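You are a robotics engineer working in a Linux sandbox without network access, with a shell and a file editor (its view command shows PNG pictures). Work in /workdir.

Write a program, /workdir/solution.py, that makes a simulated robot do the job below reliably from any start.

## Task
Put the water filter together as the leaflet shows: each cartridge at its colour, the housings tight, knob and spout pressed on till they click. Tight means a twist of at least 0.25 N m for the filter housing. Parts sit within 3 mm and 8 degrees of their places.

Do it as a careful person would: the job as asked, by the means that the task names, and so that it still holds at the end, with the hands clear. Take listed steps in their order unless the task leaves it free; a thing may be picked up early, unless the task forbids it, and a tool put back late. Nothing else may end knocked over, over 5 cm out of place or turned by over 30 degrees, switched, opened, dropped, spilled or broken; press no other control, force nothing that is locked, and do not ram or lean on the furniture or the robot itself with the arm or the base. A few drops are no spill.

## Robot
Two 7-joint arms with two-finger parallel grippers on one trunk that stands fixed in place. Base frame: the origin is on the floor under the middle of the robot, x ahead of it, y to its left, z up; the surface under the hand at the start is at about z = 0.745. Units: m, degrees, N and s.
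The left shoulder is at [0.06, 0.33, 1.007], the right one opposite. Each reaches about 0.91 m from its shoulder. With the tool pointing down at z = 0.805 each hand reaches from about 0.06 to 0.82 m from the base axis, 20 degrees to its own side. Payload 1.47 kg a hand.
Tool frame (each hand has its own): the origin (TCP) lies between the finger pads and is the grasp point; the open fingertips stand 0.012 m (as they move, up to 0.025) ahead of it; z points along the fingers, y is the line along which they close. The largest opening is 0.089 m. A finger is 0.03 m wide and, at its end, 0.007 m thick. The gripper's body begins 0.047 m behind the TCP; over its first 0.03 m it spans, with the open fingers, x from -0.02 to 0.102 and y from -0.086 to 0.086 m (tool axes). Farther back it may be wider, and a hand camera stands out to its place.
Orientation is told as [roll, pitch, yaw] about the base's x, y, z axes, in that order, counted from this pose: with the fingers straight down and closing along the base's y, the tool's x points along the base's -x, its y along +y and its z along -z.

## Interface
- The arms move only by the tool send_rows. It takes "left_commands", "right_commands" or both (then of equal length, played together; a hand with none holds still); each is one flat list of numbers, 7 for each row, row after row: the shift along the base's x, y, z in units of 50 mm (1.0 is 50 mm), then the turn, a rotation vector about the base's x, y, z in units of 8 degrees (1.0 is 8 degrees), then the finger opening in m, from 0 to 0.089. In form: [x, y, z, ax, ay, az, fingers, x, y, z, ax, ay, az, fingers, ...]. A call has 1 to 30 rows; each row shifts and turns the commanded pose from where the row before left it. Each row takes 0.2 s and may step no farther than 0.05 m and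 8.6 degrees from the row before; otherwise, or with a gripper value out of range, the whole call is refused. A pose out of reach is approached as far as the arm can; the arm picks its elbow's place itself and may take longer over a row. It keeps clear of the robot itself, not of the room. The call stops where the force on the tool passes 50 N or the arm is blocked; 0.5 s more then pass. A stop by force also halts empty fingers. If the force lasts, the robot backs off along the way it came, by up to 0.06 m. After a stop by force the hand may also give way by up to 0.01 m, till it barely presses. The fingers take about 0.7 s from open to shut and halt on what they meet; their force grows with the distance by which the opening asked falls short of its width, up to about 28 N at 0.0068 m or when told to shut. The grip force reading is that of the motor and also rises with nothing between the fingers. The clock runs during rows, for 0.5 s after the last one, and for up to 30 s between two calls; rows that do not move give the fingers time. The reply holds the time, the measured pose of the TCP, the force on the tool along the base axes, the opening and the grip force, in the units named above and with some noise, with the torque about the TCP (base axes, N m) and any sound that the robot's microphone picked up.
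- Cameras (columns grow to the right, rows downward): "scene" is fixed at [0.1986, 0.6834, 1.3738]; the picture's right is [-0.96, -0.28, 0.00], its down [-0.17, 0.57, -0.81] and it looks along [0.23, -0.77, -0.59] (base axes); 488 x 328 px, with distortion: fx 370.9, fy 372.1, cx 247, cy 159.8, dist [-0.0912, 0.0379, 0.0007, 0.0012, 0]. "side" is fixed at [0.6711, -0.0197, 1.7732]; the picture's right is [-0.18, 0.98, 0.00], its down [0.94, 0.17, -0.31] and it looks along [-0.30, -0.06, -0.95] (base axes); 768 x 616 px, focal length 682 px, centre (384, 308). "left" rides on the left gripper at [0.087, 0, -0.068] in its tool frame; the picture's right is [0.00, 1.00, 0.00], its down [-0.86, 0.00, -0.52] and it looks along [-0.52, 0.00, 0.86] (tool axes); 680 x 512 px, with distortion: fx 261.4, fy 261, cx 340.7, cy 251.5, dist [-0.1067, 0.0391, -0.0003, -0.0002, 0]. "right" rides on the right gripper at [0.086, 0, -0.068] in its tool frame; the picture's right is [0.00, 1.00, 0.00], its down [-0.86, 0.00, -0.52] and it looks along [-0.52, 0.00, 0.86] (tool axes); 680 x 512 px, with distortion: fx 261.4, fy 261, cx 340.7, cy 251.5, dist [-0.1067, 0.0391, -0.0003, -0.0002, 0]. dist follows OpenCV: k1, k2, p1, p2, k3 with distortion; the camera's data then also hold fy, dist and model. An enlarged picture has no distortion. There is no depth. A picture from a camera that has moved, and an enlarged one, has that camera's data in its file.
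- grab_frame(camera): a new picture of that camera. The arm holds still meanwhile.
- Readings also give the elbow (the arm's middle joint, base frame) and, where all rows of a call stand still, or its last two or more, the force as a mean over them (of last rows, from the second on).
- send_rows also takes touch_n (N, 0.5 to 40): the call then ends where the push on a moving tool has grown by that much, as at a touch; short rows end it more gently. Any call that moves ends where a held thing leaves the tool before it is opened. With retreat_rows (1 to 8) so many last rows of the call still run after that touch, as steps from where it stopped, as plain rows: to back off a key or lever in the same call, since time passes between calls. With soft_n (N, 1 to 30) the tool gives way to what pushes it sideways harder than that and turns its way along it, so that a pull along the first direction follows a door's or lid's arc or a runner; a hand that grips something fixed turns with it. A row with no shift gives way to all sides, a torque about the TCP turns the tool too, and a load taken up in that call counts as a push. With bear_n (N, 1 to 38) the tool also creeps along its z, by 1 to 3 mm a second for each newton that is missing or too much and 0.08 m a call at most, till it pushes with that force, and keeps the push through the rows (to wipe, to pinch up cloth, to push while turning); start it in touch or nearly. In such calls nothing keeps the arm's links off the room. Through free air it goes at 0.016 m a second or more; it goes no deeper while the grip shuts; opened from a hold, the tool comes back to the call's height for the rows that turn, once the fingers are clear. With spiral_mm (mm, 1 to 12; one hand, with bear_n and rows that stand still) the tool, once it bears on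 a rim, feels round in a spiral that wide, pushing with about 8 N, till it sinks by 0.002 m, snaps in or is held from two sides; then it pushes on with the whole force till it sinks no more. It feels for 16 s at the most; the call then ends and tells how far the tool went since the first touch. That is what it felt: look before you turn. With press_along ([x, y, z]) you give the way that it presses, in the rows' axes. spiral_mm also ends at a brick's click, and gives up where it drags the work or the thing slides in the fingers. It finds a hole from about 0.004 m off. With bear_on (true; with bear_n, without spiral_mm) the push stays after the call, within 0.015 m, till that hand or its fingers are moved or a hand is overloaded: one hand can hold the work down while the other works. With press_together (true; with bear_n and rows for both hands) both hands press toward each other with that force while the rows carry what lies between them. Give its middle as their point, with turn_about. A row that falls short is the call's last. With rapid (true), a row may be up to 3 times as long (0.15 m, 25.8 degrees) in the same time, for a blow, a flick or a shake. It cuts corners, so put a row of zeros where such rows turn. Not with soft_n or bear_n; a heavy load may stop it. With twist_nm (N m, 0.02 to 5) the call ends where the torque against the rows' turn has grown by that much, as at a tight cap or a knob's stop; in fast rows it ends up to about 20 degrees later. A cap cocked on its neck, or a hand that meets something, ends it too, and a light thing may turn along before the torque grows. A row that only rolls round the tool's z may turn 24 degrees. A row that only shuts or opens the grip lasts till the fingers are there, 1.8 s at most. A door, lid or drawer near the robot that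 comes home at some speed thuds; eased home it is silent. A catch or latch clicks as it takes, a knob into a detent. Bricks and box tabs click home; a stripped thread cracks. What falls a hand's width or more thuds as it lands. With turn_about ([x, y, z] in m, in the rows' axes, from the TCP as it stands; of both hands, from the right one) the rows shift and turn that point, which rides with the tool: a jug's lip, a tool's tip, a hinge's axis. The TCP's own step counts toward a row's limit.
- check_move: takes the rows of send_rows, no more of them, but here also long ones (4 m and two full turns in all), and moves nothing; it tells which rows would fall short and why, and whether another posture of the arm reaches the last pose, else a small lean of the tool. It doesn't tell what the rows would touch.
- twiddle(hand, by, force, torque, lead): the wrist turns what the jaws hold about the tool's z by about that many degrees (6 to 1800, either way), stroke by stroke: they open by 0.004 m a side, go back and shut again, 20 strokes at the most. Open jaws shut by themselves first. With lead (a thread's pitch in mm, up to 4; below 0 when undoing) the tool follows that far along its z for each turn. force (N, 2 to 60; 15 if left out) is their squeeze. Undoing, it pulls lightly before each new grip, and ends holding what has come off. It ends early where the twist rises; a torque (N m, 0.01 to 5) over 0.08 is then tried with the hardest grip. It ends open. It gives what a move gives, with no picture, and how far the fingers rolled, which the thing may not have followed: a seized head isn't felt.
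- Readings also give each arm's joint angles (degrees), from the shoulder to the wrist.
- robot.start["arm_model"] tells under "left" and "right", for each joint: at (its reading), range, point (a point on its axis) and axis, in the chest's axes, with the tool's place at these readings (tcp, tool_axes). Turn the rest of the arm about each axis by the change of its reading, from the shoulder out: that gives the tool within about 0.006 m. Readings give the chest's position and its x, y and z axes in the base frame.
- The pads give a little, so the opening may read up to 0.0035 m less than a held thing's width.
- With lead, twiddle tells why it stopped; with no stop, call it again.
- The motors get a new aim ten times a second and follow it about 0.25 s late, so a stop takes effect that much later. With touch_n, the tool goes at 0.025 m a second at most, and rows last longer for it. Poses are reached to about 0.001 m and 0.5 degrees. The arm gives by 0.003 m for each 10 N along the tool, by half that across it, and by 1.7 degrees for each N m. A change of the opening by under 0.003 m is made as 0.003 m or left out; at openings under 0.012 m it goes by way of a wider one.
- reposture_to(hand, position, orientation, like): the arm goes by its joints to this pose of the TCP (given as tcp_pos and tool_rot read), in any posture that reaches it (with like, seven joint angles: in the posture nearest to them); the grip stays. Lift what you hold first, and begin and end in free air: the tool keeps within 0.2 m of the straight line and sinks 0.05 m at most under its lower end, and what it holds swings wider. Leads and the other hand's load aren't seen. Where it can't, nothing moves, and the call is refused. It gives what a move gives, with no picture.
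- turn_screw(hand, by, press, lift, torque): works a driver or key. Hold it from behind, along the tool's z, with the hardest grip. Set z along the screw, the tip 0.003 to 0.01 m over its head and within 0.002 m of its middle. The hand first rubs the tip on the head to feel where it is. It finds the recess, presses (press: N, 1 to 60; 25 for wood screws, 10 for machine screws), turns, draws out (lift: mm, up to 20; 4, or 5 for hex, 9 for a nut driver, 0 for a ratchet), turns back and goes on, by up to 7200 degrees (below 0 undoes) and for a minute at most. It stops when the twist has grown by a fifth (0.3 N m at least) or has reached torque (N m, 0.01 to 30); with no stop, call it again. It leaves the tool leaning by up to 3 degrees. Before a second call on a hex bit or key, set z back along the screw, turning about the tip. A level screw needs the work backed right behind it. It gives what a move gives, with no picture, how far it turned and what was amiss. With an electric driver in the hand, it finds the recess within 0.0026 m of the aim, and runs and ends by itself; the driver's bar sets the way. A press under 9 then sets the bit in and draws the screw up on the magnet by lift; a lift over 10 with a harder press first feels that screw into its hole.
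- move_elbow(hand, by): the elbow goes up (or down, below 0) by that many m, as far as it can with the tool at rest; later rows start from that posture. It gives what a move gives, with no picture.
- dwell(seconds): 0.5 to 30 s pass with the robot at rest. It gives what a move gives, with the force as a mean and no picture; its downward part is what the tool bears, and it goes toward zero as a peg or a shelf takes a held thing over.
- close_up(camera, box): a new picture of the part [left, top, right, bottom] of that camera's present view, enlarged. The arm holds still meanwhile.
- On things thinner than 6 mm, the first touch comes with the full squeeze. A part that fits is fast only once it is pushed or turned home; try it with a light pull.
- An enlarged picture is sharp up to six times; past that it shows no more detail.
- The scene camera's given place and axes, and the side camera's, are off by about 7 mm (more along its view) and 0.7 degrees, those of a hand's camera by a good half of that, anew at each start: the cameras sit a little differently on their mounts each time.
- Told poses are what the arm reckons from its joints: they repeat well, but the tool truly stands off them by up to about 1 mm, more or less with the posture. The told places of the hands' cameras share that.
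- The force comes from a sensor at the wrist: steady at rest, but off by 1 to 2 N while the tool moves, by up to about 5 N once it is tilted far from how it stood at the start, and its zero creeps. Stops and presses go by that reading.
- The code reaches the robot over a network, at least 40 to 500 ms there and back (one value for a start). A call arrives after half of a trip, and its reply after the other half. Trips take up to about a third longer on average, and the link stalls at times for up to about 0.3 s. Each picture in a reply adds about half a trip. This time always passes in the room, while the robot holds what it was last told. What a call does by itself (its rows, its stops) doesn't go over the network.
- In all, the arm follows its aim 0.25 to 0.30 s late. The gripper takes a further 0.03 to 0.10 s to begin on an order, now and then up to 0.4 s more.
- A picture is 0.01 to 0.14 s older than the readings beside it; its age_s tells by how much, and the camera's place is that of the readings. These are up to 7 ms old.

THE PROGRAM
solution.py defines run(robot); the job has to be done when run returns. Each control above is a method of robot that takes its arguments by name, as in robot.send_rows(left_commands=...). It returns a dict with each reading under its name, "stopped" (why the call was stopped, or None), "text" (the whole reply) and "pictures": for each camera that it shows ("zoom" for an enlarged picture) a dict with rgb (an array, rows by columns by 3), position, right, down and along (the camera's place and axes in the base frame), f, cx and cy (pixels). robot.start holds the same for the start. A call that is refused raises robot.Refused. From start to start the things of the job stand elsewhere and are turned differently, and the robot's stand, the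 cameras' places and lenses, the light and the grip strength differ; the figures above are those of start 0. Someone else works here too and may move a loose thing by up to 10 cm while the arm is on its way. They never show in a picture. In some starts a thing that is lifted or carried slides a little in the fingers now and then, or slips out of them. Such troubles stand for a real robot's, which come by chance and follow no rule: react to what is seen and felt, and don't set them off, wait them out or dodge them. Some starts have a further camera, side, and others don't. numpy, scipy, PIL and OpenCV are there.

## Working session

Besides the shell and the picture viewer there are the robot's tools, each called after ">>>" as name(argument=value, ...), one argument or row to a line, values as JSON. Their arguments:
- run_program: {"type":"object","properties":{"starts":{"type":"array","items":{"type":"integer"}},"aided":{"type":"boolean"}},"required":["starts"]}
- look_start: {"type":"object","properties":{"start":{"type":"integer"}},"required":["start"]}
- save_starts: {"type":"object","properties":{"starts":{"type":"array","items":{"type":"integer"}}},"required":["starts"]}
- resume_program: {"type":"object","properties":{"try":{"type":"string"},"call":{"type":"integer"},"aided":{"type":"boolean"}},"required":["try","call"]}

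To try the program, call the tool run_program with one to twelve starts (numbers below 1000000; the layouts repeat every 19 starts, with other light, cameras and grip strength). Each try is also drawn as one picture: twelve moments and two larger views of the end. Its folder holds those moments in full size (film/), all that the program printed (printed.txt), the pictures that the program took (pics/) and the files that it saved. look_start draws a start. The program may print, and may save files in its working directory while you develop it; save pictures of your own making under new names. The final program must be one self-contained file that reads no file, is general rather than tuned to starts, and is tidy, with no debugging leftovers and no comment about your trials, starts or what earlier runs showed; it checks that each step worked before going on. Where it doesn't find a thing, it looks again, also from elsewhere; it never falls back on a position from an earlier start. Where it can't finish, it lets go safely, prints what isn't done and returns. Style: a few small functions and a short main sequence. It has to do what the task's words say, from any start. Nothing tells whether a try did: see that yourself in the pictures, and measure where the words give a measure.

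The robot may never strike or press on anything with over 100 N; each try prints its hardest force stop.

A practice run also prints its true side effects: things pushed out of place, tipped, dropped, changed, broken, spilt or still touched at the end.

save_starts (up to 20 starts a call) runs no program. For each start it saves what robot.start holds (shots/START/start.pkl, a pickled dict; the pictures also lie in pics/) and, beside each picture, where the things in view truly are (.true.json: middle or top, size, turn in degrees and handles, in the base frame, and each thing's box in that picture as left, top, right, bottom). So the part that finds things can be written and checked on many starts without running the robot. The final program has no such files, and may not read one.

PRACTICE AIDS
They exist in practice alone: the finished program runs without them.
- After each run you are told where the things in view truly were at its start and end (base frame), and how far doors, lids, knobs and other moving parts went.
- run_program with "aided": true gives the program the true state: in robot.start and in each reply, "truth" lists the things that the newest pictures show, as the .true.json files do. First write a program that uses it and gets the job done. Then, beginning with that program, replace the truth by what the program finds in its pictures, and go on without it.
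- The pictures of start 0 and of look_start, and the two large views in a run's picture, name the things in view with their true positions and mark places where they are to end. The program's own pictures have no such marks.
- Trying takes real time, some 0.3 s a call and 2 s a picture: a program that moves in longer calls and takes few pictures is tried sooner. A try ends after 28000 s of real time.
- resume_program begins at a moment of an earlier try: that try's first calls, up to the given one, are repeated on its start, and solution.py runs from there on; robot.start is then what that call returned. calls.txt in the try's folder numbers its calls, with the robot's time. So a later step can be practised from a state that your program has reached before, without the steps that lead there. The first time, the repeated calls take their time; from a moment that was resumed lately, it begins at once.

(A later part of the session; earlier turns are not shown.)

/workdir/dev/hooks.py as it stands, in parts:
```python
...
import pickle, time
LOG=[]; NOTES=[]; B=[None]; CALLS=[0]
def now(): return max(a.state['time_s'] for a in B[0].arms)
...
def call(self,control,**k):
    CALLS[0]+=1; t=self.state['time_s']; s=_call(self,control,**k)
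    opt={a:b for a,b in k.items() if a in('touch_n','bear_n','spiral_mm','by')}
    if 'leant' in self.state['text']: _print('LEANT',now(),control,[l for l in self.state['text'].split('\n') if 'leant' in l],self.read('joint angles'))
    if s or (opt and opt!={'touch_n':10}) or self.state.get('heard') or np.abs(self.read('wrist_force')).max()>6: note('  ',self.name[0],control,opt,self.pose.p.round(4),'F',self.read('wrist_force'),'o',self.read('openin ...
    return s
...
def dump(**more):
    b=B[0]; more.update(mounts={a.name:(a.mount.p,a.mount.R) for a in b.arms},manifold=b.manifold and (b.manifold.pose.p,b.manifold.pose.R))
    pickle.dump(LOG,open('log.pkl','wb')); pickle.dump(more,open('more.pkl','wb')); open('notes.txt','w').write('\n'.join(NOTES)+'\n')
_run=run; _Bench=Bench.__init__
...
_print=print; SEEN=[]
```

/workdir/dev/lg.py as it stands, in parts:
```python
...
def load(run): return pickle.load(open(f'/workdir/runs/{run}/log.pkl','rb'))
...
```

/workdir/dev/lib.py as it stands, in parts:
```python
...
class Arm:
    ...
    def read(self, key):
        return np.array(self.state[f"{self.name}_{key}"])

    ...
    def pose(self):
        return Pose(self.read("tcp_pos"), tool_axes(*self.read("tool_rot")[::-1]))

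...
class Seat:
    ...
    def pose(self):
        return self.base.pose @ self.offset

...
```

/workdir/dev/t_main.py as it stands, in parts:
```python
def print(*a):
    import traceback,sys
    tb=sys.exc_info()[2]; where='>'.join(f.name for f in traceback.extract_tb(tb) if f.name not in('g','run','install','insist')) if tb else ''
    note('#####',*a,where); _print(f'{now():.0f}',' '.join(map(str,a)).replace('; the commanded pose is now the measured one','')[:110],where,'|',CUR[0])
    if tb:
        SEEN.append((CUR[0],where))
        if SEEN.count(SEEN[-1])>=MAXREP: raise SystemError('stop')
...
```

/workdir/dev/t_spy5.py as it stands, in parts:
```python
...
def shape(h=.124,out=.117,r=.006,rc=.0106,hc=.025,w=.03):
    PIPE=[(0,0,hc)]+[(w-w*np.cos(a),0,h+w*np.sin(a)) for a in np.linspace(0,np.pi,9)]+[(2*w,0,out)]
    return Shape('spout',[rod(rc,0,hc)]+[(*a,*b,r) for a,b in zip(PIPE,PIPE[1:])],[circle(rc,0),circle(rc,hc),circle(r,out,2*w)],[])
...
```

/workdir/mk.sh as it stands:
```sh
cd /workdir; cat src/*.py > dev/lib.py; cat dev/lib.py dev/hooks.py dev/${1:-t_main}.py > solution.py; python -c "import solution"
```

```bash
cd /workdir && sed -n 70,175p runs/057_start103/calls.txt | cut -c1-200 | paste - - - - - | cut -c1-200; tail -5 runs/057_start103/calls.txt; cat dev/t_main.py; cat dev/mkres.py; python - <<'E'
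import json,glob
for f in sorted(glob.glob('runs/057_start103/pics/*.json'))[10:34]:
    d=json.load(open(f)); print(f[-14:], d.get('position'), d.get('along'), d.get('camera'))
E
```

```text
70 179.6 s reposture_to	71 180.9 s send_rows	72 182.3 s send_rows	73 185.5 s reposture_to	74 197.0 s send_rows
75 197.5 s close_up	76 199.1 s send_rows	77 200.4 s send_rows	78 201.8 s send_rows	79 203.2 s send_rows
80 205.0 s send_rows	81 206.8 s send_rows	82 208.2 s send_rows	83 210.3 s send_rows	84 217.6 s send_rows
85 218.1 s close_up	86 219.7 s send_rows	87 221.1 s send_rows	88 222.6 s send_rows	89 224.0 s send_rows
90 228.2 s send_rows	91 229.6 s send_rows	92 231.3 s send_rows	93 231.8 s close_up	94 233.6 s send_rows
95 236.7 s send_rows	96 239.2 s reposture_to	97 250.7 s send_rows	98 251.1 s close_up	99 252.8 s send_rows
100 254.2 s send_rows	101 255.6 s send_rows	102 257.0 s send_rows	103 258.6 s send_rows	104 260.5 s send_rows
105 261.8 s send_rows	106 263.8 s send_rows	107 271.5 s send_rows	108 272.0 s close_up	109 273.6 s send_rows
110 275.0 s send_rows	111 276.4 s send_rows	112 277.8 s send_rows	113 281.8 s send_rows	114 283.2 s send_rows
115 285.0 s send_rows	116 285.6 s close_up	117 287.4 s send_rows	118 290.5 s send_rows	119 292.8 s reposture_to
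120 304.9 s send_rows	121 305.4 s close_up	122 307.1 s send_rows	123 308.5 s send_rows	124 309.9 s send_rows
125 311.2 s send_rows	126 312.9 s send_rows	127 314.8 s send_rows	128 316.1 s send_rows	129 318.4 s send_rows
130 329.5 s send_rows	131 330.0 s close_up	132 331.7 s send_rows	133 333.2 s send_rows	134 334.6 s send_rows
135 336.0 s send_rows	136 336.5 s close_up	137 338.2 s send_rows	138 339.5 s send_rows	139 341.0 s send_rows
140 342.5 s send_rows	141 346.4 s send_rows	142 347.9 s send_rows	143 349.7 s send_rows	144 350.2 s close_up
145 353.6 s send_rows	146 356.6 s reposture_to	147 357.9 s send_rows	148 359.9 s send_rows	149 363.7 s reposture_to
150 372.2 s send_rows	151 372.7 s close_up	152 374.4 s send_rows	153 375.9 s send_rows	154 377.3 s send_rows
155 378.8 s send_rows	156 381.5 s send_rows	157 383.3 s send_rows	158 385.4 s send_rows	159 387.6 s send_rows
160 396.9 s send_rows	161 397.3 s close_up	162 399.0 s send_rows	163 400.6 s send_rows	164 402.0 s send_rows
165 403.4 s send_rows	166 408.6 s send_rows	167 411.5 s send_rows	168 413.4 s send_rows	169 415.6 s send_rows
170 416.0 s close_up	171 417.9 s send_rows	172 420.2 s send_rows	173 422.0 s reposture_to	174 430.5 s send_rows
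175 431.0 s close_up				
768 2028.0 s send_rows
769 2030.3 s send_rows
770 2033.0 s send_rows
771 2033.4 s close_up
772 2036.0 s send_rows
def print(*a):
    import traceback,sys
    tb=sys.exc_info()[2]; where='>'.join(f.name for f in traceback.extract_tb(tb) if f.name not in('g','run','install','insist')) if tb else ''
    note('#####',*a,where); _print(f'{now():.0f}',' '.join(map(str,a)).replace('; the commanded pose is now the measured one','')[:110],where,'|',CUR[0])
    if tb:
        SEEN.append((CUR[0],where))
        if SEEN.count(SEEN[-1])>=MAXREP: raise SystemError('stop')
CUR=['']; MAXREP=5
_install=install
def install(bench,attempt,seat):
    CUR[0]=f'{seat.shape.name[:4]}{seat.offset.p[1]:+.2f}' if seat.shape is not STOPPER else 'stop-'+seat.base.shape.name[:3]; note('=====',CUR[0]); _install(bench,attempt,seat)
_ts=Bench.take_stock
def ts(self,V,*a):
    _ts(self,V,*a); note('stock',f'v{V[0].index}',[(t.shape.name[:3],*t.middle.round(3).tolist(),int(angle(t.pose.axis,UP))) for t in self.loose])
Bench.take_stock=ts
def run(robot):
    try: _run(robot)
    except SystemError: pass
    finally: dump()
# mkres.py RUN BODY : builds solution.py = lib + hooks + state of RUN + BODY
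import sys,pickle,numpy as np,glob
runs=sys.argv[1].split(',')
S={}
for run in runs:
    m=pickle.load(open(f'/workdir/runs/{run}/more.pkl','rb'))
    S[run]=dict(mounts={k:(v[0].tolist(),v[1].tolist()) for k,v in m['mounts'].items()},manifold=(m['manifold'][0].tolist(),m['manifold'][1].tolist()))
src=''.join(open(f).read() for f in sorted(glob.glob('/workdir/src/*.py')))
open('/workdir/dev/lib.py','w').write(src)
open('/workdir/solution.py','w').write(src+open('/workdir/dev/hooks.py').read()+f'\nSTATE={S[runs[0]]!r}\n'+'''
def restore(robot):
    robot.start['pictures']={n:robot.grab_frame(camera=n)['pictures'][n] for n in('left','right')}
    b=Bench(robot); b.manifold=Thing(MANIFOLD,Pose(*STATE['manifold'])); b.wall=-.42
    for a in b.arms: a.mount=Pose(*STATE['mounts'][a.name]); a.doubt=.003; a.opening=float(a.read('opening'))
    b.clutter=b.manifold.pose(grid((-0.05, 0.05), (-0.195, 0.125), (-0.028, 0), step=0.005))
    return b
'''+open(f'/workdir/dev/{sys.argv[2]}.py').read())
/037_zoom.json [0.4091, 0.003, 1.0329] [0.5073, 0.1063, -0.8552] None
/042_zoom.json [0.5673, 0.029, 1.0931] [-0.1953, 0.4781, -0.8563] None
/047_zoom.json [0.6378, 0.0502, 1.0337] [-0.5049, -0.1046, -0.8568] None
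/052_zoom.json [0.4798, 0.2449, 1.0531] [0.1944, -0.481, -0.8549] None
/061_zoom.json [0.409, 0.0401, 1.0318] [0.5152, -0.0706, -0.8541] None
/066_zoom.json [0.559, 0.0257, 1.0924] [-0.1527, -0.4944, -0.8558] None
/071_zoom.json [0.6398, 0.0088, 1.0323] [-0.5115, 0.0682, -0.8566] None
/076_zoom.json [0.489, -0.1967, 1.0534] [0.1593, 0.4913, -0.8563] None
/085_zoom.json [0.4347, -0.0963, 1.116] [0.6369, 0.2819, -0.7176] None
/090_zoom.json [0.6223, 0.231, 1.1167] [0.049, -0.6966, -0.7157] None
/098_zoom.json [0.4359, 0.1272, 0.8853] [-0.3353, -0.3905, -0.8574] None
/109_zoom.json [0.5624, 0.201, 0.9187] [-0.3287, -0.3977, -0.8567] None
/119_zoom.json [0.5628, 0.2001, 0.9273] [-0.3317, -0.3949, -0.8568] None
/125_zoom.json [0.4405, 0.0331, 0.8852] [-0.3978, -0.3302, -0.8561] None
/136_zoom.json [0.5769, 0.1076, 0.9188] [-0.3946, -0.3337, -0.8561] None
/144_zoom.json [0.5748, 0.1068, 0.9301] [-0.3842, -0.322, -0.8653] None
/151_zoom.json [0.4278, 0.2211, 0.8851] [-0.2554, -0.4486, -0.8564] None
/162_zoom.json [0.5769, 0.0226, 0.9186] [-0.3945, -0.3345, -0.8558] None
/167_zoom.json [0.5767, 0.023, 0.9198] [-0.3975, -0.327, -0.8573] None
/176_zoom.json [0.5773, 0.0236, 0.9267] [-0.4051, -0.3357, -0.8504] None
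/184_zoom.json [0.7529, 0.2111, 0.9672] [-0.5127, 0.0904, -0.8539] None
/195_zoom.json [0.6063, 0.0923, 0.9841] [-0.4806, 0.1745, -0.8594] None
/204_zoom.json [0.6076, 0.09, 1.0017] [-0.483, 0.1812, -0.8567] None
/210_zoom.json [0.6413, 0.3185, 0.9675] [-0.5158, 0.0009, -0.8567] None
```

>>> save_starts(
  starts=[103],
)

```text
shots/103: start.pkl, pics/000_scene.true.json, pics/000_right.true.json, pics/000_left.true.json, pics/000_side.true.json
```

```bash
cd /workdir && python - <<'E'
import pickle,glob
import numpy as np
for f in sorted(glob.glob('shots/*/start.pkl'),key=lambda f:int(f.split('/')[1])):
    s=pickle.load(open(f,'rb'))
    print(f.split('/')[1], 'L',np.round(s['left_tcp_pos'],2),'R',np.round(s['right_tcp_pos'],3),np.round(s['right_tool_rot']),'el',np.round(s['right_elbow'],2),np.round(s['right_joint angles']), s['chest position'])
E
```

```text
0 L [0.46 0.06 0.99] R [ 0.368 -0.344  1.103] [ 0.  0. -0.] el [-0.01 -0.17  1.25] [-56. -43.  34. 123.  22.  94. 152.] [0.0, -0.0, 1.007]
1 L [0.42 0.19 1.09] R [ 0.404 -0.225  1.04 ] [0. 0. 0.] el [ 0.04 -0.45  1.28] [  65.  -31.  -38.  127.  -19.   79. -145.] [0.0, 0.0001, 1.007]
2 L [0.41 0.21 1.04] R [ 0.435 -0.157  1.03 ] [0. 0. 0.] el [ 0.07 -0.37  1.3 ] [  56.  -14.  -28.  120.   -7.   73. -149.] [-0.0001, 0.0, 1.0069]
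3 L [0.35 0.61 1.11] R [ 0.415 -0.204  1.038] [ 0. -0. -0.] el [ 0.08 -0.46  1.27] [  80.  -33.  -48.  124.  -24.   80. -138.] [-0.0, -0.0001, 1.0071]
4 L [0.44 0.13 1.02] R [ 0.39  -0.249  1.086] [-0.  0.  0.] el [ 0.05 -0.5   1.25] [  76.  -41.  -42.  121.  -26.   92. -139.] [-0.0001, -0.0, 1.0071]
5 L [0.38 0.07 1.1 ] R [ 0.387 -0.253  1.083] [0. 0. 0.] el [ 0.03 -0.48  1.26] [  68.  -38.  -38.  123.  -22.   89. -143.] [-0.0001, 0.0001, 1.007]
6 L [0.37 0.13 1.08] R [ 0.418 -0.2    1.079] [-0.  0.  0.] el [ 0.05 -0.41  1.29] [  61.  -23.  -33.  117.  -12.   83. -148.] [0.0, 0.0001, 1.0069]
7 L [0.41 0.22 1.1 ] R [ 0.419 -0.197  1.036] [0. 0. 0.] el [ 0.08 -0.46  1.28] [  80.  -31.  -48.  123.  -23.   79. -139.] [0.0001, -0.0001, 1.007]
8 L [0.37 0.12 1.07] R [ 0.433 -0.163  1.02 ] [0. 0. 0.] el [ 0.06 -0.38  1.3 ] [  59.  -16.  -32.  122.   -9.   72. -148.] [0.0001, 0.0, 1.007]
9 L [0.35 0.18 1.11] R [ 0.36  -0.153  1.103] [0. 0. 0.] el [ 0.04 -0.43  1.29] [  65.  -28.  -26.  118.  -12.   88. -137.] [0.0, 0.0001, 1.0071]
10 L [0.38 0.08 1.09] R [ 0.407 -0.346  1.026] [ 0. -0.  0.] el [ 0.02 -0.18  1.26] [-61. -40.  44. 130.  27.  81. 152.] [-0.0002, 0.0002, 1.0069]
11 L [0.38 0.11 1.07] R [ 0.387 -0.323  1.079] [0. 0. 0.] el [ 0.   -0.49  1.25] [  58.  -42.  -38.  125.  -25.   90. -152.] [-0.0, -0.0001, 1.0068]
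12 L [0.38 0.11 1.07] R [ 0.405 -0.224  1.093] [ 0. -0.  0.] el [ 0.07 -0.47  1.27] [  78.  -35.  -43.  117.  -24.   90. -139.] [-0.0001, 0.0, 1.007]
13 L [0.43 0.17 1.05] R [ 0.427 -0.178  1.037] [0. 0. 0.] el [ 0.04 -0.37  1.3 ] [  43.  -17.  -18.  122.   -5.   74. -153.] [0.0, -0.0001, 1.007]
14 L [0.37 0.13 1.09] R [ 0.429 -0.174  1.022] [0. 0. 0.] el [ 0.05 -0.36  1.3 ] [  43.  -16.  -18.  123.   -5.   72. -153.] [0.0001, -0.0001, 1.007]
15 L [0.43 0.18 1.07] R [ 0.47  -0.241  1.012] [-0.  0. -0.] el [ 0.08 -0.4   1.3 ] [  70.  -19.  -51.  121.  -15.   72. -155.] [0.0001, -0.0, 1.0071]
16 L [0.4  0.54 1.05] R [ 0.339 -0.196  1.117] [0. 0. 0.] el [ 0.03 -0.47  1.27] [  67.  -37.  -27.  120.  -16.   93. -136.] [-0.0, 0.0, 1.0069]
17 L [0.49 0.07 0.99] R [ 0.367 -0.282  1.117] [-0.  0.  0.] el [-0.   -0.47  1.26] [  56.  -39.  -30.  120.  -18.   94. -150.] [-0.0001, 0.0, 1.0072]
18 L [0.35 0.17 1.12] R [ 0.375 -0.113  1.078] [ 0.  0. -0.] el [ 0.04 -0.38  1.3 ] [  56.  -20.  -18.  118.   -6.   81. -140.] [0.0001, -0.0, 1.0071]
19 L [0.38 0.08 1.09] R [ 0.427 -0.319  1.008] [0. 0. 0.] el [ 0.02 -0.19  1.27] [-58. -35.  48. 130.  26.  76. 158.] [0.0001, 0.0, 1.007]
20 L [0.37 0.12 1.11] R [ 0.426 -0.18   1.009] [0. 0. 0.] el [ 0.06 -0.4   1.3 ] [  65.  -20.  -38.  126.  -13.   71. -146.] [-0.0, 0.0, 1.0071]
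21 L [0.4  0.24 1.1 ] R [ 0.431 -0.168  1.038] [0. 0. 0.] el [ 0.06 -0.38  1.3 ] [  56.  -16.  -28.  120.   -8.   75. -149.] [-0.0001, -0.0001, 1.0071]
22 L [0.4  0.22 1.1 ] R [ 0.416 -0.202  1.016] [0. 0. 0.] el [ 0.08 -0.46  1.27] [  80.  -32.  -49.  127.  -24.   76. -138.] [0.0001, -0.0002, 1.0069]
23 L [0.37 0.12 1.11] R [ 0.429 -0.173  1.061] [-0.  0.  0.] el [ 0.09 -0.43  1.29] [  84.  -26.  -49.  116.  -20.   82. -139.] [0.0, 0.0, 1.0071]
24 L [0.45 0.1  1.03] R [ 0.353 -0.299  1.117] [0. 0. 0.] el [-0.02 -0.47  1.26] [  51.  -41.  -28.  122.  -18.   95. -152.] [-0.0001, 0.0001, 1.007]
25 L [0.45 0.09 1.04] R [ 0.35  -0.175  1.113] [ 0.  0. -0.] el [ 0.03 -0.44  1.28] [  64.  -32.  -25.  119.  -13.   91. -138.] [-0.0, 0.0001, 1.0068]
26 L [0.36 0.16 1.09] R [ 0.442 -0.136  1.016] [0. 0. 0.] el [ 0.08 -0.35  1.3 ] [  58.  -11.  -28.  119.   -5.   71. -148.] [-0.0001, -0.0001, 1.0071]
27 L [0.43 0.17 1.02] R [ 0.354 -0.168  1.097] [ 0. -0. -0.] el [ 0.03 -0.44  1.28] [  63.  -31.  -25.  121.  -13.   88. -138.] [0.0, 0.0001, 1.007]
28 L [0.37 0.12 1.11] R [ 0.407 -0.222  1.063] [ 0.  0. -0.] el [ 0.03 -0.42  1.29] [  55.  -27.  -30.  123.  -13.   81. -150.] [-0.0, -0.0002, 1.0071]
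29 L [0.5  0.03 1.04] R [ 0.446 -0.293  1.048] [0. 0. 0.] el [ 0.03 -0.4   1.29] [  48.  -22.  -35.  121.  -13.   78. -163.] [-0.0001, 0.0, 1.007]
30 L [0.38 0.1  1.09] R [ 0.403 -0.226  1.085] [0. 0. 0.] el [ 0.07 -0.48  1.27] [  78.  -36.  -44.  119.  -24.   89. -139.] [0.0001, 0.0001, 1.0072]
31 L [0.45 0.1  1.05] R [ 0.406 -0.222  1.038] [-0.  0.  0.] el [ 0.07 -0.48  1.26] [  78.  -36.  -46.  126.  -26.   82. -138.] [-0.0001, -0.0001, 1.0069]
32 L [0.42 0.19 1.01] R [ 0.366 -0.138  1.101] [0. 0. 0.] el [ 0.04 -0.4   1.3 ] [  58.  -24.  -20.  117.   -8.   86. -140.] [0.0002, 0.0001, 1.0071]
33 L [0.36 0.15 1.11] R [ 0.416 -0.202  1.028] [ 0.  0. -0.] el [ 0.04 -0.4   1.29] [  54.  -23.  -29.  126.  -11.   74. -150.] [-0.0, -0.0001, 1.007]
34 L [0.36 0.15 1.11] R [ 0.432 -0.165  1.045] [0. 0. 0.] el [ 0.06 -0.37  1.3 ] [  56.  -16.  -28.  119.   -8.   76. -149.] [0.0, 0.0, 1.007]
35 L [0.46 0.07 1.02] R [ 0.438 -0.305  1.01 ] [0. 0. 0.] el [ 0.03 -0.17  1.26] [-65. -38.  55. 127.  31.  79. 156.] [0.0002, 0.0001, 1.0067]
36 L [0.55 0.08 1.04] R [ 0.368 -0.281  1.113] [ 0. -0. -0.] el [-0.   -0.47  1.26] [  55.  -39.  -30.  121.  -18.   94. -150.] [0.0, -0.0, 1.007]
37 L [0.42 0.2  1.04] R [ 0.364 -0.146  1.113] [-0.  0.  0.] el [ 0.04 -0.41  1.29] [  60.  -25.  -21.  115.   -9.   88. -140.] [-0.0, 0.0002, 1.007]
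39 L [0.41 0.21 1.04] R [ 0.42  -0.194  1.025] [0. 0. 0.] el [ 0.08 -0.45  1.28] [  81.  -30.  -49.  125.  -23.   77. -139.] [-0.0, -0.0001, 1.0069]
47 L [0.35 0.6  1.1 ] R [ 0.409 -0.216  1.066] [-0.  0.  0.] el [ 0.03 -0.42  1.29] [  55.  -26.  -30.  122.  -12.   81. -150.] [-0.0, -0.0001, 1.0069]
52 L [0.43 0.18 1.01] R [ 0.421 -0.193  1.008] [-0.  0. -0.] el [ 0.04 -0.37  1.3 ] [  42.  -19.  -19.  128.   -6.   70. -154.] [0.0001, 0.0001, 1.0068]
56 L [0.34 0.2  1.11] R [ 0.424 -0.184  1.081] [0. 0. 0.] el [ 0.08 -0.44  1.28] [  82.  -28.  -47.  115.  -20.   85. -140.] [-0.0001, 0.0001, 1.0071]
103 L [0.35 0.17 1.11] R [ 0.402 -0.229  1.051] [ 0. -0.  0.] el [ 0.04 -0.45  1.28] [  66.  -32.  -38.  126.  -19.   81. -145.] [0.0, 0.0, 1.007]
```

```bash
cd /workdir && grep -n "grab_frame\|twiddle" runs/057_start103/calls.txt | cut -d: -f2 | tail -22 | paste - - - - ; sed -n 655,720p runs/057_start103/calls.txt | paste - - - - -; python - <<'E'
import json,glob
for f in sorted(glob.glob('runs/057_start103/pics/*.json'))[-34:]:
    d=json.load(open(f)); print(f[-14:], d.get('position'), d.get('along'), d.get('time_s'))
E
for s in 1 8 27 103; do python - <<E
import pickle
s=pickle.load(open('shots/$s/start.pkl','rb')); print($s, s['right_elbow'], s['right_wrist_force'])
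E
done
```

```text
22 42.2 s grab_frame	23 42.9 s grab_frame	226 537.0 s grab_frame	227 537.8 s grab_frame
232 548.1 s grab_frame	233 548.8 s grab_frame	238 560.2 s grab_frame	239 560.8 s grab_frame
387 913.1 s grab_frame	449 1100.7 s twiddle	450 1122.8 s twiddle	466 1165.6 s grab_frame
526 1366.3 s twiddle	540 1403.7 s grab_frame	598 1591.5 s twiddle	599 1613.7 s twiddle
642 1728.9 s grab_frame	643 1729.5 s grab_frame	648 1739.8 s grab_frame	649 1740.4 s grab_frame
654 1751.9 s grab_frame	655 1752.7 s grab_frame		
655 1752.7 s grab_frame	656 1761.3 s reposture_to	657 1762.7 s send_rows	658 1765.4 s reposture_to	659 1767.6 s send_rows
660 1768.9 s send_rows	661 1769.4 s close_up	662 1775.2 s reposture_to	663 1776.6 s send_rows	664 1778.0 s send_rows
665 1778.4 s close_up	666 1791.8 s reposture_to	667 1793.1 s send_rows	668 1798.8 s reposture_to	669 1800.2 s send_rows
670 1801.7 s send_rows	671 1802.1 s close_up	672 1808.2 s reposture_to	673 1809.6 s send_rows	674 1810.9 s send_rows
675 1811.5 s close_up	676 1825.6 s send_rows	677 1828.9 s reposture_to	678 1840.3 s send_rows	679 1840.7 s close_up
680 1842.4 s send_rows	681 1843.8 s send_rows	682 1845.1 s send_rows	683 1846.5 s send_rows	684 1848.6 s send_rows
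685 1850.3 s send_rows	686 1851.9 s send_rows	687 1854.6 s send_rows	688 1862.2 s send_rows	689 1862.7 s close_up
690 1864.4 s send_rows	691 1865.8 s send_rows	692 1867.2 s send_rows	693 1868.6 s send_rows	694 1869.0 s close_up
695 1870.7 s send_rows	696 1872.0 s send_rows	697 1873.4 s send_rows	698 1874.8 s send_rows	699 1878.3 s send_rows
700 1881.4 s send_rows	701 1882.9 s send_rows	702 1885.9 s send_rows	703 1887.3 s send_rows	704 1890.7 s send_rows
705 1892.1 s send_rows	706 1894.0 s send_rows	707 1894.5 s close_up	708 1899.0 s send_rows	709 1904.3 s reposture_to
710 1905.7 s send_rows	711 1907.1 s send_rows	712 1910.3 s reposture_to	713 1919.7 s send_rows	714 1920.2 s close_up
715 1921.7 s send_rows	716 1923.1 s send_rows	717 1924.6 s send_rows	718 1926.0 s send_rows	719 1927.3 s send_rows
720 1930.9 s send_rows				
/493_zoom.json [0.6085, 0.0904, 1.0542] [-0.487, 0.1764, -0.8554] None
520_right.json [0.6867, -0.3712, 0.9253] [0.0035, 0.5192, -0.8546] None
/534_zoom.json [0.4945, 0.1599, 1.241] [-0.4477, -0.4197, -0.7896] None
/548_zoom.json [0.581, -0.03, 1.13] [-0.3263, 0.3942, -0.8592] None
/554_zoom.json [0.5836, -0.0291, 1.1276] [-0.3386, 0.3973, -0.8529] None
/567_zoom.json [0.5815, -0.0282, 1.0547] [-0.3313, 0.3943, -0.8572] None
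/574_zoom.json [0.5795, 0.1006, 1.0538] [-0.3322, -0.3964, -0.8559] None
596_right.json [0.5959, -0.2825, 0.905] [-0.5205, 0.4168, -0.7452] None
/610_zoom.json [0.5014, 0.1705, 1.2306] [-0.4863, -0.481, -0.7296] None
/625_zoom.json [0.5809, -0.1148, 1.1295] [-0.3283, 0.3951, -0.858] None
/630_zoom.json [0.5826, -0.1128, 1.1287] [-0.3297, 0.3911, -0.8593] None
/643_zoom.json [0.5803, -0.1157, 1.0554] [-0.3271, 0.395, -0.8585] None
/648_zoom.json [0.5821, -0.1171, 1.054] [-0.3372, 0.3995, -0.8525] None
/674_zoom.json [0.4473, -0.1037, 0.9078] [-0.2824, -0.1575, -0.9463] None
/702_left.json [0.6577, 0.1959, 1.1785] [-0.2766, -0.0022, -0.961] None
703_right.json [0.6562, -0.2048, 1.1774] [-0.2768, 0.002, -0.9609] None
/708_left.json [0.5972, 0.5161, 1.1786] [-0.2739, -0.0023, -0.9618] None
709_right.json [0.5966, -0.0446, 1.1773] [-0.2767, 0.0023, -0.961] None
/714_left.json [0.3102, 0.1362, 1.1781] [0.4891, 0.1756, -0.8544] None
715_right.json [0.3094, -0.145, 1.1765] [0.487, -0.1811, -0.8544] None
/721_zoom.json [0.4342, -0.0958, 1.1168] [0.6333, 0.2799, -0.7216] None
/725_zoom.json [0.6221, 0.2311, 1.1174] [0.0457, -0.6937, -0.7188] None
/732_zoom.json [0.3234, -0.3642, 1.1379] [0.2305, 0.3042, -0.9243] None
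/736_zoom.json [0.2585, -0.1094, 1.1254] [0.3687, -0.3558, -0.8588] None
/740_zoom.json [0.5203, -0.2372, 0.8712] [-0.6668, -0.1368, -0.7325] None
/750_zoom.json [0.4794, -0.2261, 0.8872] [0.1211, 0.6707, -0.7318] None
/755_zoom.json [0.481, -0.2255, 0.8871] [0.1271, 0.6696, -0.7318] None
/769_zoom.json [0.48, -0.236, 0.9013] [0.1199, 0.6746, -0.7285] None
/776_zoom.json [0.5291, -0.2069, 0.9205] [-0.1776, 0.486, -0.8557] None
/802_zoom.json [0.5296, -0.2069, 0.9214] [-0.1775, 0.484, -0.8569] None
/809_zoom.json [0.7185, -0.0525, 1.0479] [-0.4985, 0.1382, -0.8558] None
/820_zoom.json [0.6348, -0.1584, 0.9996] [-0.5114, -0.0033, -0.8594] None
/825_zoom.json [0.6339, -0.1572, 0.9999] [-0.5044, 0.0032, -0.8634] None
/834_zoom.json [0.6328, -0.1584, 1.0584] [-0.5053, 0.0076, -0.8629] None
1 [0.0407, -0.449, 1.2788] [0.0, 0.0, 0.0]
8 [0.065, -0.3761, 1.3009] [0.0, 0.0, 0.0]
27 [0.0302, -0.4389, 1.283] [0.0, 0.0, 0.0]
103 [0.0391, -0.4529, 1.277] [0.0, 0.0, 0.0]
```

```bash
cd /workdir && python - <<'E'
import sys; sys.path.insert(0,'dev')
s=open('dev/hooks.py').read()
s=s.replace("LOG=[]; NOTES=[];","TRACK=[]; LOG=[]; NOTES=[];")
s=s.replace("    opt={a:b","    import sys; TRACK.append(dict(c=CALLS[0],t=self.state['time_s'],arm=self.name,control=control,p=self.pose.p,R=self.pose.R,elbow=self.read('elbow'),j=self.read('joint angles'),F=self.read('wrist_force'),stop=s,wall=B[0].wall,who='>'.join(f.name for f in __import__('traceback').extract_stack()[:-1] if f.name not in('g','run','install','insist','<module>'))[-90:],k=k))\n    if s and 'blocked' in s: _print('BLOCKED',self.state['text'][:900])\n    opt={a:b")
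s=s.replace("pickle.dump(LOG,open('log.pkl','wb'));","pickle.dump(TRACK,open('track.pkl','wb')); pickle.dump(LOG,open('log.pkl','wb'));")
open('dev/hooks.py','w').write(s)
E
sh mk.sh t_main
```

```text
(no output)
```

>>> run_program(
  starts=[103,97],
)

```text
start 103: the program ran to its end; ended at 1863 s after 691 calls; force stops 0; side effects: none; picture: runs/059_start103/film.png
truly, at the start (base frame, m): seal ring middle [0.406, 0.135, 0.758], turned -5.0 degrees; sediment cartridge middle [0.666, 0.225, 0.792], turned 140.0 degrees; cartridge stopper middle [0.634, 0.155, 0.757], turned -107.0 degrees; seal ring middle [0.398, 0.049, 0.758], turned -5.0 degrees; carbon cartridge middle [0.554, 0.319, 0.792], turned -155.0 degrees; cartridge stopper middle [0.467, 0.268, 0.757], turned -94.0 degrees; seal ring middle [0.389, -0.038, 0.758], turned -5.0 degrees; ceramic cartridge middle [0.374, 0.264, 0.792], turned 18.0 degrees; cartridge stopper middle [0.617, 0.328, 0.757], turned -97.0 degrees; filter housing middle [0.687, -0.292, 0.771], turned 0.0 degrees; filter housing middle [0.555, -0.333, 0.771], turned 78.0 degrees; filter housing middle [0.501, -0.206, 0.771], turned -89.0 degrees; swan spout middle [0.636, -0.025, 0.835], turned -101.0 degrees; tap knob middle [0.395, -0.133, 0.755], turned -122.0 degrees; seal rest middle [0.398, 0.049, 0.75], turned -95.0 degrees; spout stand middle [0.639, -0.01, 0.759], turned -101.0 degrees
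truly, at the end (base frame, m): seal ring middle [0.525, -0.051, 0.777], turned -27.0 degrees; sediment cartridge middle [0.525, 0.12, 0.834], turned 130.0 degrees; cartridge stopper middle [0.526, -0.05, 0.887], turned -127.0 degrees; seal ring middle [0.525, 0.12, 0.777], turned -13.0 degrees; carbon cartridge middle [0.525, 0.035, 0.834], turned 165.0 degrees; cartridge stopper middle [0.525, 0.035, 0.887], turned -113.0 degrees; seal ring middle [0.526, 0.035, 0.777], turned -2.0 degrees; ceramic cartridge middle [0.525, -0.05, 0.834], turned -15.0 degrees; cartridge stopper middle [0.525, 0.12, 0.888], turned -118.0 degrees; filter housing middle [0.525, 0.035, 0.85], turned 157.0 degrees; filter housing middle [0.525, 0.12, 0.85], turned -173.0 degrees; filter housing middle [0.525, -0.05, 0.85], turned 166.0 degrees; swan spout middle [0.549, -0.156, 0.854], turned -89.0 degrees; tap knob middle [0.499, -0.128, 0.785], turned 66.0 degrees; spout stand middle [0.638, -0.01, 0.759], turned -101.0 degrees; ribbed roller middle [0.405, 0.46, 0.765], turned -90.0 degrees
BLOCKED time_s: 4.0
left_tcp_pos: [0.3538, 0.1682, 1.1077]
left_tool_rot: [-0.1, -0.1, -0.1]
left_wrist_force: [0.1, 0.0, 0.2]
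left_wrist_torque: [0.0, 0.03, 0.0]
left_opening: 0.0119
left_grip_force: 0.0
left_joint angles: [61.1, -30.2, -23.1, 119.2, -11.4, 88.9, -139.0]
left_elbow: [0.0272, 0.4332, 1.284]
right_tcp_pos: [0.4012, -0.1873, 1.0525]
right_tool_rot: [0.0, -0.1, 0.0]
right_wrist_force: [-0.1, -0.3, -0.1]
right_wrist_torque: [0.05, -0.01, -0.01]
right_opening: 0.0888
right_grip_force: 0.1
right_joint angles: [61.5, -25.8, -31.3, 123.7, -13.4, 79.0, -144.7]
right_elbow: [0.042, -0.4189, 1.29]
right joints allow a turn about the tool's z of: [340.0, -90.0]
the right forearm leant on something, up to 19 N
chest position: [0.0, 0.0, 1.007]
chest axes: [[1.0, 0.0, 0.0], [0.0, 1.0, 0.0], [0.0, 0.0, 1.0]]
stops so far: 1
stopped in row 3 (right hand): the arm was blocked; the commanded pose
LEANT 4.0 send_rows ['the right forearm leant on something, up to 19 N'] [  61.5  -25.8  -31.3  123.7  -13.4   79.  -144.7]
4 Trouble with the first look: stopped in row 3 (right hand): the arm was blocked prepare>survey>rise>go | 
508 Trouble with the ceramic cartridge: stopped in row 5 (left hand): the held thing left the tool put>carry>go | cera-0.09

start 97: the program ran to its end; ended at 1695 s after 689 calls; force stops 0; side effects: none; picture: runs/059_start97/film.png
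truly, at the start (base frame, m): seal ring middle [0.438, 0.182, 0.758], turned 12.0 degrees; sediment cartridge middle [0.726, 0.267, 0.792], turned 109.0 degrees; cartridge stopper middle [0.747, 0.142, 0.757], turned 113.0 degrees; seal ring middle [0.456, 0.097, 0.758], turned 12.0 degrees; carbon cartridge middle [0.572, 0.34, 0.792], turned 105.0 degrees; cartridge stopper middle [0.423, 0.341, 0.757], turned 7.0 degrees; seal ring middle [0.474, 0.012, 0.758], turned 12.0 degrees; ceramic cartridge middle [0.594, 0.249, 0.792], turned -42.0 degrees; cartridge stopper middle [0.614, 0.45, 0.757], turned -140.0 degrees; filter housing middle [0.686, -0.196, 0.771], turned 177.0 degrees; filter housing middle [0.686, -0.364, 0.771], turned -71.0 degrees; filter housing middle [0.542, -0.247, 0.771], turned -179.0 degrees; swan spout middle [0.753, 0.028, 0.835], turned -52.0 degrees; tap knob middle [0.494, -0.112, 0.755], turned 51.0 degrees; seal rest middle [0.456, 0.097, 0.75], turned -78.0 degrees; ribbed roller middle [0.455, 0.51, 0.765], turned -90.0 degrees
truly, at the end (base frame, m): seal ring middle [0.575, 0.17, 0.777], turned -35.0 degrees; sediment cartridge middle [0.575, 0.17, 0.834], turned 99.0 degrees; cartridge stopper middle [0.575, 0.0, 0.887], turned 103.0 degrees; seal ring middle [0.575, 0.0, 0.777], turned 8.0 degrees; carbon cartridge middle [0.575, 0.085, 0.834], turned 75.0 degrees; cartridge stopper middle [0.576, 0.17, 0.888], turned -14.0 degrees; seal ring middle [0.575, 0.085, 0.777], turned 0.0 degrees; ceramic cartridge middle [0.575, 0.0, 0.834], turned -126.0 degrees; cartridge stopper middle [0.575, 0.085, 0.887], turned 109.0 degrees; filter housing middle [0.575, 0.17, 0.85], turned -176.0 degrees; filter housing middle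 [0.575, 0.0, 0.85], turned 113.0 degrees; filter housing middle [0.575, 0.085, 0.85], turned 155.0 degrees; swan spout middle [0.599, -0.106, 0.854], turned -90.0 degrees; tap knob middle [0.549, -0.078, 0.785], turned -58.0 degrees; spout stand middle [0.746, 0.038, 0.759], turned -52.0 degrees; seal rest middle [0.456, 0.097, 0.75], turned -78.0 degrees
227 Trouble with the ring: stopped in row 1 (left hand): the held thing left the tool put>carry>go | ring+0.00
```

```bash
cd /workdir && python - <<'E'
import json,glob,pickle,numpy as np,cv2
for f in sorted(glob.glob('runs/059_start103/pics/000_*.json')):
    d=json.load(open(f)); print(f[-14:], d.get('position'), d.get('along'))
T=pickle.load(open('runs/059_start103/track.pkl','rb'))
for r in T[:9]: print(r['c'],r['t'],r['arm'],r['control'],r['p'].round(3),r['elbow'],r['j'],r['F'],r['stop'],r['who'][-40:])
ims=[cv2.imread(f'runs/059_start103/pics/000_{n}.png') for n in('scene','side','left','right')]
ims=[cv2.resize(i,(768,int(768*i.shape[0]/i.shape[1]))) for i in ims]
h=max(i.shape[0] for i in ims); ims=[np.pad(i,((0,h-i.shape[0]),(0,0),(0,0))) for i in ims]
im=np.vstack([np.hstack(ims[:2]),np.hstack(ims[2:])])
cv2.imwrite('view/m1.png',np.uint8(255*(im/255)**0.7))
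E
```

```text
/000_left.json [0.2671, 0.1692, 1.1758] [0.5203, -0.0022, -0.854]
000_right.json [0.3147, -0.2285, 1.1184] [0.5193, -0.0015, -0.8546]
000_scene.json [0.2322, 0.6645, 1.4707] [0.2641, -0.7205, -0.6412]
/000_side.json [0.2635, -0.2814, 1.7646] [0.2714, 0.3097, -0.9113]
1 1.6 left send_rows [0.354 0.168 1.108] [0.0272 0.4332 1.284 ] [  61.1  -30.3  -23.1  119.3  -11.4   88.9 -139. ] [ 0.  -0.2  0.1] None _main>_run_code>prepare>survey>grip>send
2 4.0 right send_rows [ 0.401 -0.187  1.052] [ 0.042  -0.4189  1.29  ] [  61.5  -25.8  -31.3  123.7  -13.4   79.  -144.7] [-0.1 -0.3 -0.1] stopped in row 3 (right hand): the arm was blocked; the commanded pose is now the measured one un_code>prepare>survey>rise>go>move>send
3 5.3 left send_rows [0.354 0.168 1.108] [0.0272 0.4332 1.284 ] [  61.1  -30.3  -23.1  119.3  -11.4   88.9 -139. ] [0.1 0.1 0.3] None _main>_run_code>prepare>survey>grip>send
4 7.1 right send_rows [ 0.401 -0.187  1.052] [ 0.042  -0.4201  1.29  ] [  61.5  -25.8  -31.4  123.7  -13.4   79.  -144.6] [ 0.1 -0.2 -0.1] None _main>_run_code>prepare>survey>grip>send
5 11.3 left reposture_to [0.592 0.195 1.09 ] [0.119  0.3121 1.2979] [ 27.4   1.9 -11.9  99.2  -3.8  64.5  16.7] [-0.4 -0.1  0. ] None e_as_main>_run_code>prepare>survey>swing
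6 12.7 left send_rows [0.591 0.195 1.09 ] [0.119  0.3121 1.2979] [ 27.4   1.8 -11.9  99.2  -3.9  64.5  16.6] [-0.1  0.1  0.3] None in>_run_code>prepare>survey>go>move>send
7 16.8 right reposture_to [ 0.592 -0.205  1.09 ] [ 0.1058 -0.2003  1.271 ] [-87.2 -26.7  85.   98.3  28.3  70.   -5.8] [ 0.4  0.4 -0.5] None e_as_main>_run_code>prepare>survey>swing
8 18.1 right send_rows [ 0.592 -0.205  1.09 ] [ 0.1058 -0.2003  1.271 ] [-87.2 -26.7  85.   98.3  28.2  70.   -5.8] [ 0.6  0.3 -0.4] None in>_run_code>prepare>survey>go>move>send
11 21.7 left reposture_to [0.531 0.515 1.09 ] [0.0802 0.3398 1.3038] [-22.1  -5.8  -1.7 107.4   6.4  64.9 -26.1] [-0.2  0.1  0.7] None e_as_main>_run_code>prepare>survey>swing
```

View /workdir/view/m1.png

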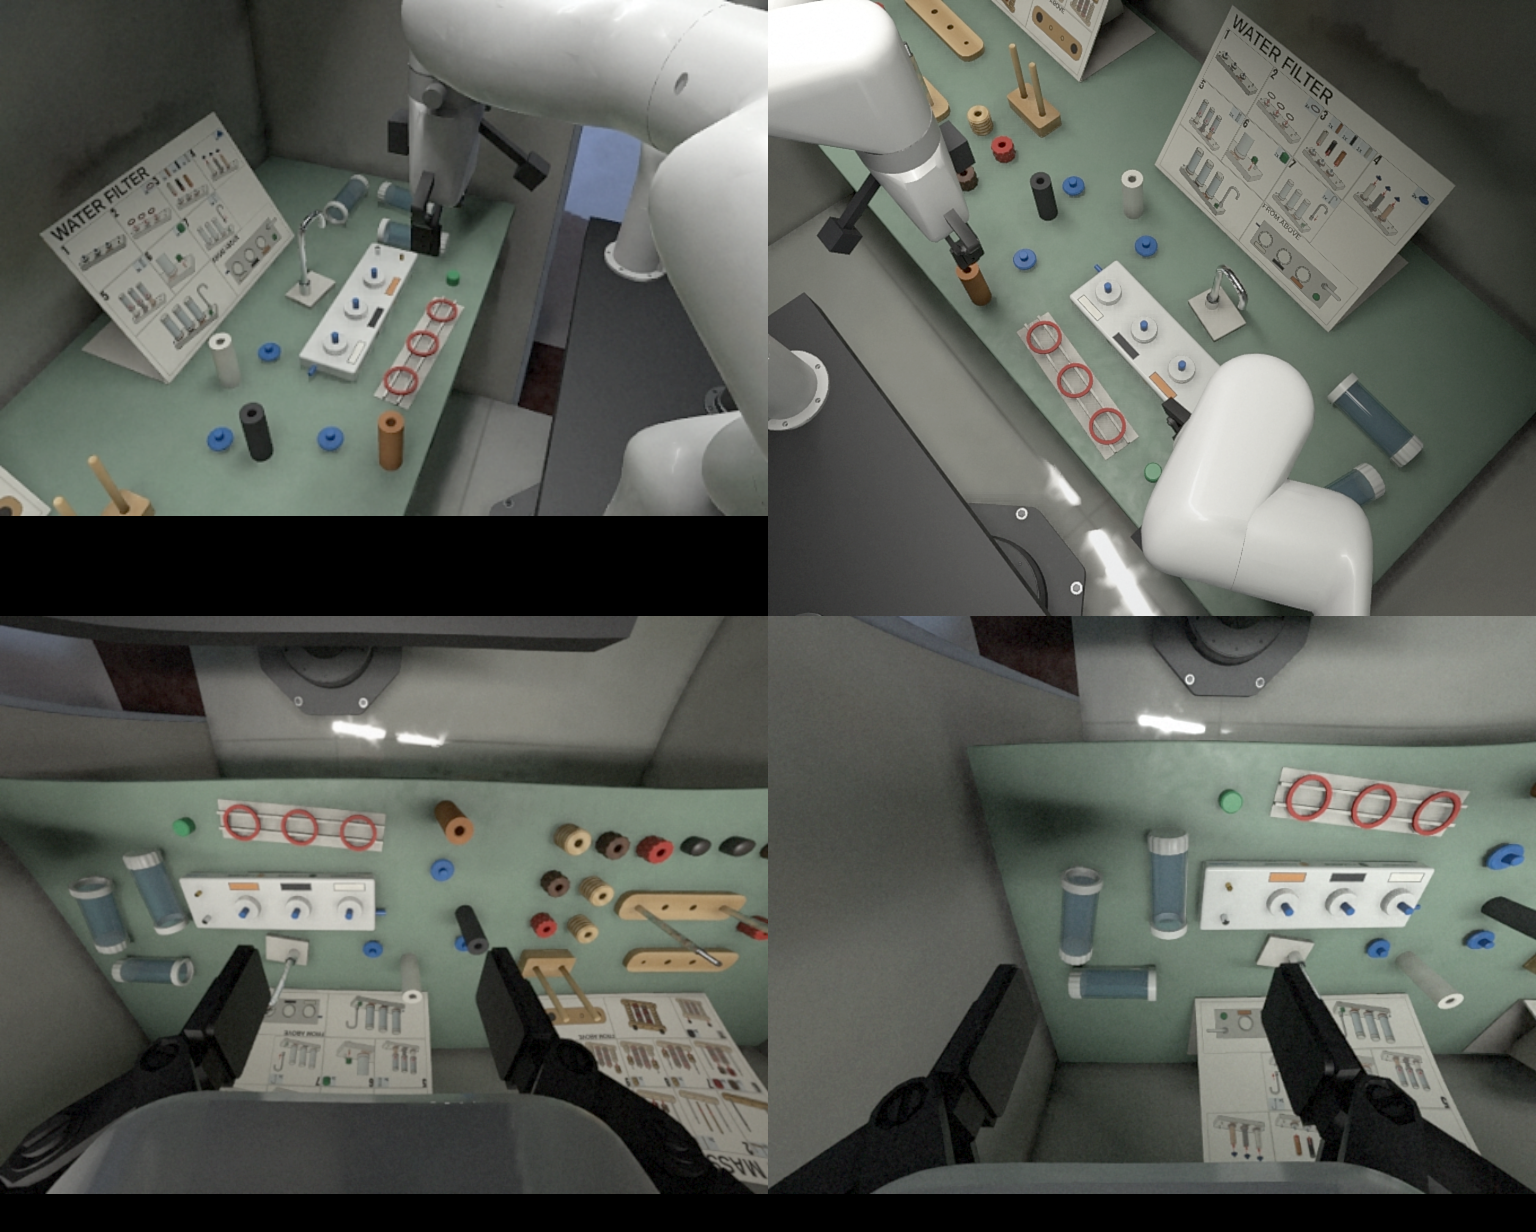

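```bash
cd /workdir && python - <<'E'
import pickle,numpy as np
for run in('059_start103','059_start97'):
    T=pickle.load(open(f'runs/{run}/track.pkl','rb'))
    print(run,'wall',T[-1]['wall'])
    last=None
    for r in T:
        if r['arm']=='right' and (r['elbow'][1]<-0.30) and (last is None or np.linalg.norm(r['elbow']-last)>0.015):
            print(r['c'],r['t'],r['control'][:4],r['p'].round(2),'el',r['elbow'].round(2),r['j'].round(),r['who'][-45:])
        if r['arm']=='right': last=r['elbow']
E
grep -n "low_way\|carry" runs/059_start103/notes.txt | cut -c1-190 | tail -8; sed -n 608,641p runs/057_start103/calls.txt | paste - - - - -
```

```text
059_start103 wall -0.46999999999999975
2 4.0 send [ 0.4  -0.19  1.05] el [ 0.04 -0.42  1.29] [  62.  -26.  -31.  124.  -13.   79. -145.] in>_run_code>prepare>survey>rise>go>move>send
059_start97 wall -0.4179999999999997
2 2.6 send [ 0.42 -0.18  1.08] el [ 0.08 -0.44  1.28] [  82.  -28.  -46.  115.  -20.   86. -139.] in>_run_code>prepare>survey>rise>go>move>send
210:1218 c459 low_way none
211:1224 c461 carry [-0.6  0.3 -0.5] elbow [0.166  0.2649 1.2782] F [-0.3 -0.1 -2. ] j [ 31.   14.5   1.6  83.5  -0.3  81.9 -18.1]
243:1455 c528 low_way none
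244:1461 c530 carry [-0.2  0.6  0.5] elbow [0.201  0.2179 1.2439] F [ 0.1  0.8 -1.9] j [ 37.9  27.1   1.7  65.1  -0.5  87.9 -10.2]
271:1664 c578 low_way [ 0.396 -0.133  0.892] [ 0.499 -0.13   0.892] turn 170 elbow [ 0.0741 -0.1501  1.244 ]
272:1676 c580 carry [ 1.3 -0.2  0.4] elbow [ 0.0839 -0.084   1.173 ] F [ 0.5 -1.  -0.6] j [-83.4 -54.8  93.  125.1  74.   70.1  83.1]
312:1818 c643 low_way none
313:1833 c646 carry [ 0.2  0.2 -0.5] elbow [ 0.1302 -0.164   1.2441] F [-0.2 -1.  -0.7] j [-96.5 -33.8 103.2 106.8  35.3  68.9  -5.6]
608 1629.5 s send_rows	609 1639.2 s send_rows	610 1642.8 s reposture_to	611 1644.1 s send_rows	612 1645.5 s send_rows
613 1648.5 s reposture_to	614 1659.9 s send_rows	615 1660.5 s close_up	616 1662.1 s send_rows	617 1663.5 s send_rows
618 1664.9 s send_rows	619 1666.2 s send_rows	620 1668.3 s send_rows	621 1670.1 s send_rows	622 1671.7 s send_rows
623 1674.7 s send_rows	624 1682.2 s send_rows	625 1683.4 s send_rows	626 1686.5 s send_rows	627 1688.4 s reposture_to
628 1689.8 s send_rows	629 1691.1 s reposture_to	630 1702.4 s send_rows	631 1707.9 s send_rows	632 1709.5 s send_rows
633 1710.8 s send_rows	634 1712.8 s send_rows	635 1716.2 s send_rows	636 1717.6 s send_rows	637 1719.2 s send_rows
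638 1721.4 s reposture_to	639 1722.9 s send_rows	640 1727.0 s reposture_to	641 1728.4 s send_rows	
```

```bash
cd /workdir && cat > solution.py <<'E'
def run(robot):
    print(robot.start["text"])
E
```

```text
(no output)
```

>>> resume_program(
  try="057_start103",
  call=624,
)

```text
start 103: the program ran to its end; ended at 1682 s after 0 calls; force stops 0; side effects: wf knob is still touched; picture: runs/060_start103/film.png
truly, at the start (base frame, m): seal ring middle [0.406, 0.135, 0.758], turned -5.0 degrees; sediment cartridge middle [0.666, 0.225, 0.792], turned 140.0 degrees; cartridge stopper middle [0.634, 0.155, 0.757], turned -107.0 degrees; seal ring middle [0.398, 0.049, 0.758], turned -5.0 degrees; carbon cartridge middle [0.554, 0.319, 0.792], turned -155.0 degrees; cartridge stopper middle [0.467, 0.268, 0.757], turned -94.0 degrees; seal ring middle [0.389, -0.038, 0.758], turned -5.0 degrees; ceramic cartridge middle [0.374, 0.264, 0.792], turned 18.0 degrees; cartridge stopper middle [0.617, 0.328, 0.757], turned -97.0 degrees; filter housing middle [0.687, -0.292, 0.771], turned 0.0 degrees; filter housing middle [0.555, -0.333, 0.771], turned 78.0 degrees; filter housing middle [0.501, -0.206, 0.771], turned -89.0 degrees; swan spout middle [0.636, -0.025, 0.835], turned -101.0 degrees; tap knob middle [0.395, -0.133, 0.755], turned -122.0 degrees; seal rest middle [0.398, 0.049, 0.75], turned -95.0 degrees; spout stand middle [0.639, -0.01, 0.759], turned -101.0 degrees
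truly, at the end (base frame, m): seal ring middle [0.525, -0.05, 0.777], turned -26.0 degrees; sediment cartridge middle [0.525, 0.12, 0.834], turned 130.0 degrees; cartridge stopper middle [0.525, -0.05, 0.887], turned -131.0 degrees; seal ring middle [0.525, 0.12, 0.777], turned -7.0 degrees; carbon cartridge middle [0.525, 0.035, 0.834], turned 163.0 degrees; cartridge stopper middle [0.526, 0.035, 0.887], turned -113.0 degrees; seal ring middle [0.525, 0.034, 0.777], turned -7.0 degrees; ceramic cartridge middle [0.525, -0.05, 0.834], turned -20.0 degrees; cartridge stopper middle [0.525, 0.12, 0.887], turned -117.0 degrees; filter housing middle [0.525, 0.035, 0.85], turned 157.0 degrees; filter housing middle [0.525, 0.12, 0.85], turned -170.0 degrees; filter housing middle [0.525, -0.05, 0.85], turned 178.0 degrees; swan spout middle [0.636, -0.025, 0.835], turned -101.0 degrees; tap knob middle [0.5, -0.127, 0.829], turned -122.0 degrees; spout stand middle [0.639, -0.01, 0.759], turned -101.0 degrees; seal rest middle [0.396, 0.051, 0.75], turned -96.0 degrees
time_s: 1682.2
left_tcp_pos: [0.2806, 0.4198, 1.1201]
left_tool_rot: [0.0, -0.1, 70.0]
left_wrist_force: [0.1, 0.4, -0.9]
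left_wrist_torque: [-0.08, 0.01, 0.0]
left_opening: 0.0
left_grip_force: 22.4
left_joint angles: [-18.9, -45.0, -1.8, 128.5, -1.3, 96.4, -130.3]
left_elbow: [-0.102, 0.276, 1.2511]
right_tcp_pos: [0.4989, -0.1278, 0.8504]
right_tool_rot: [0.5, 12.7, -149.6]
right_wrist_force: [1.0, -0.9, -0.6]
right_wrist_torque: [0.14, 0.13, 0.04]
right_opening: 0.0261
right_grip_force: 28.4
right_joint angles: [-34.4, 10.7, 58.2, 135.4, -17.5, 27.2, 6.8]
right_elbow: [0.153, -0.3389, 1.29]
right joints allow a turn about the tool's z of: [180.0, -210.0]
the right forearm leant on something, up to 67 N
chest position: [0.0001, -0.0001, 1.007]
chest axes: [[1.0, 0.0, -0.0001], [0.0, 1.0, 0.0001], [0.0001, -0.0001, 1.0]]
hardest press of base, trunk or arm so far: 65 N
stops so far: 3
stopped in row 6 (right hand): the arm was blocked (forearm on something outside); the commanded pose is now the measured one
```

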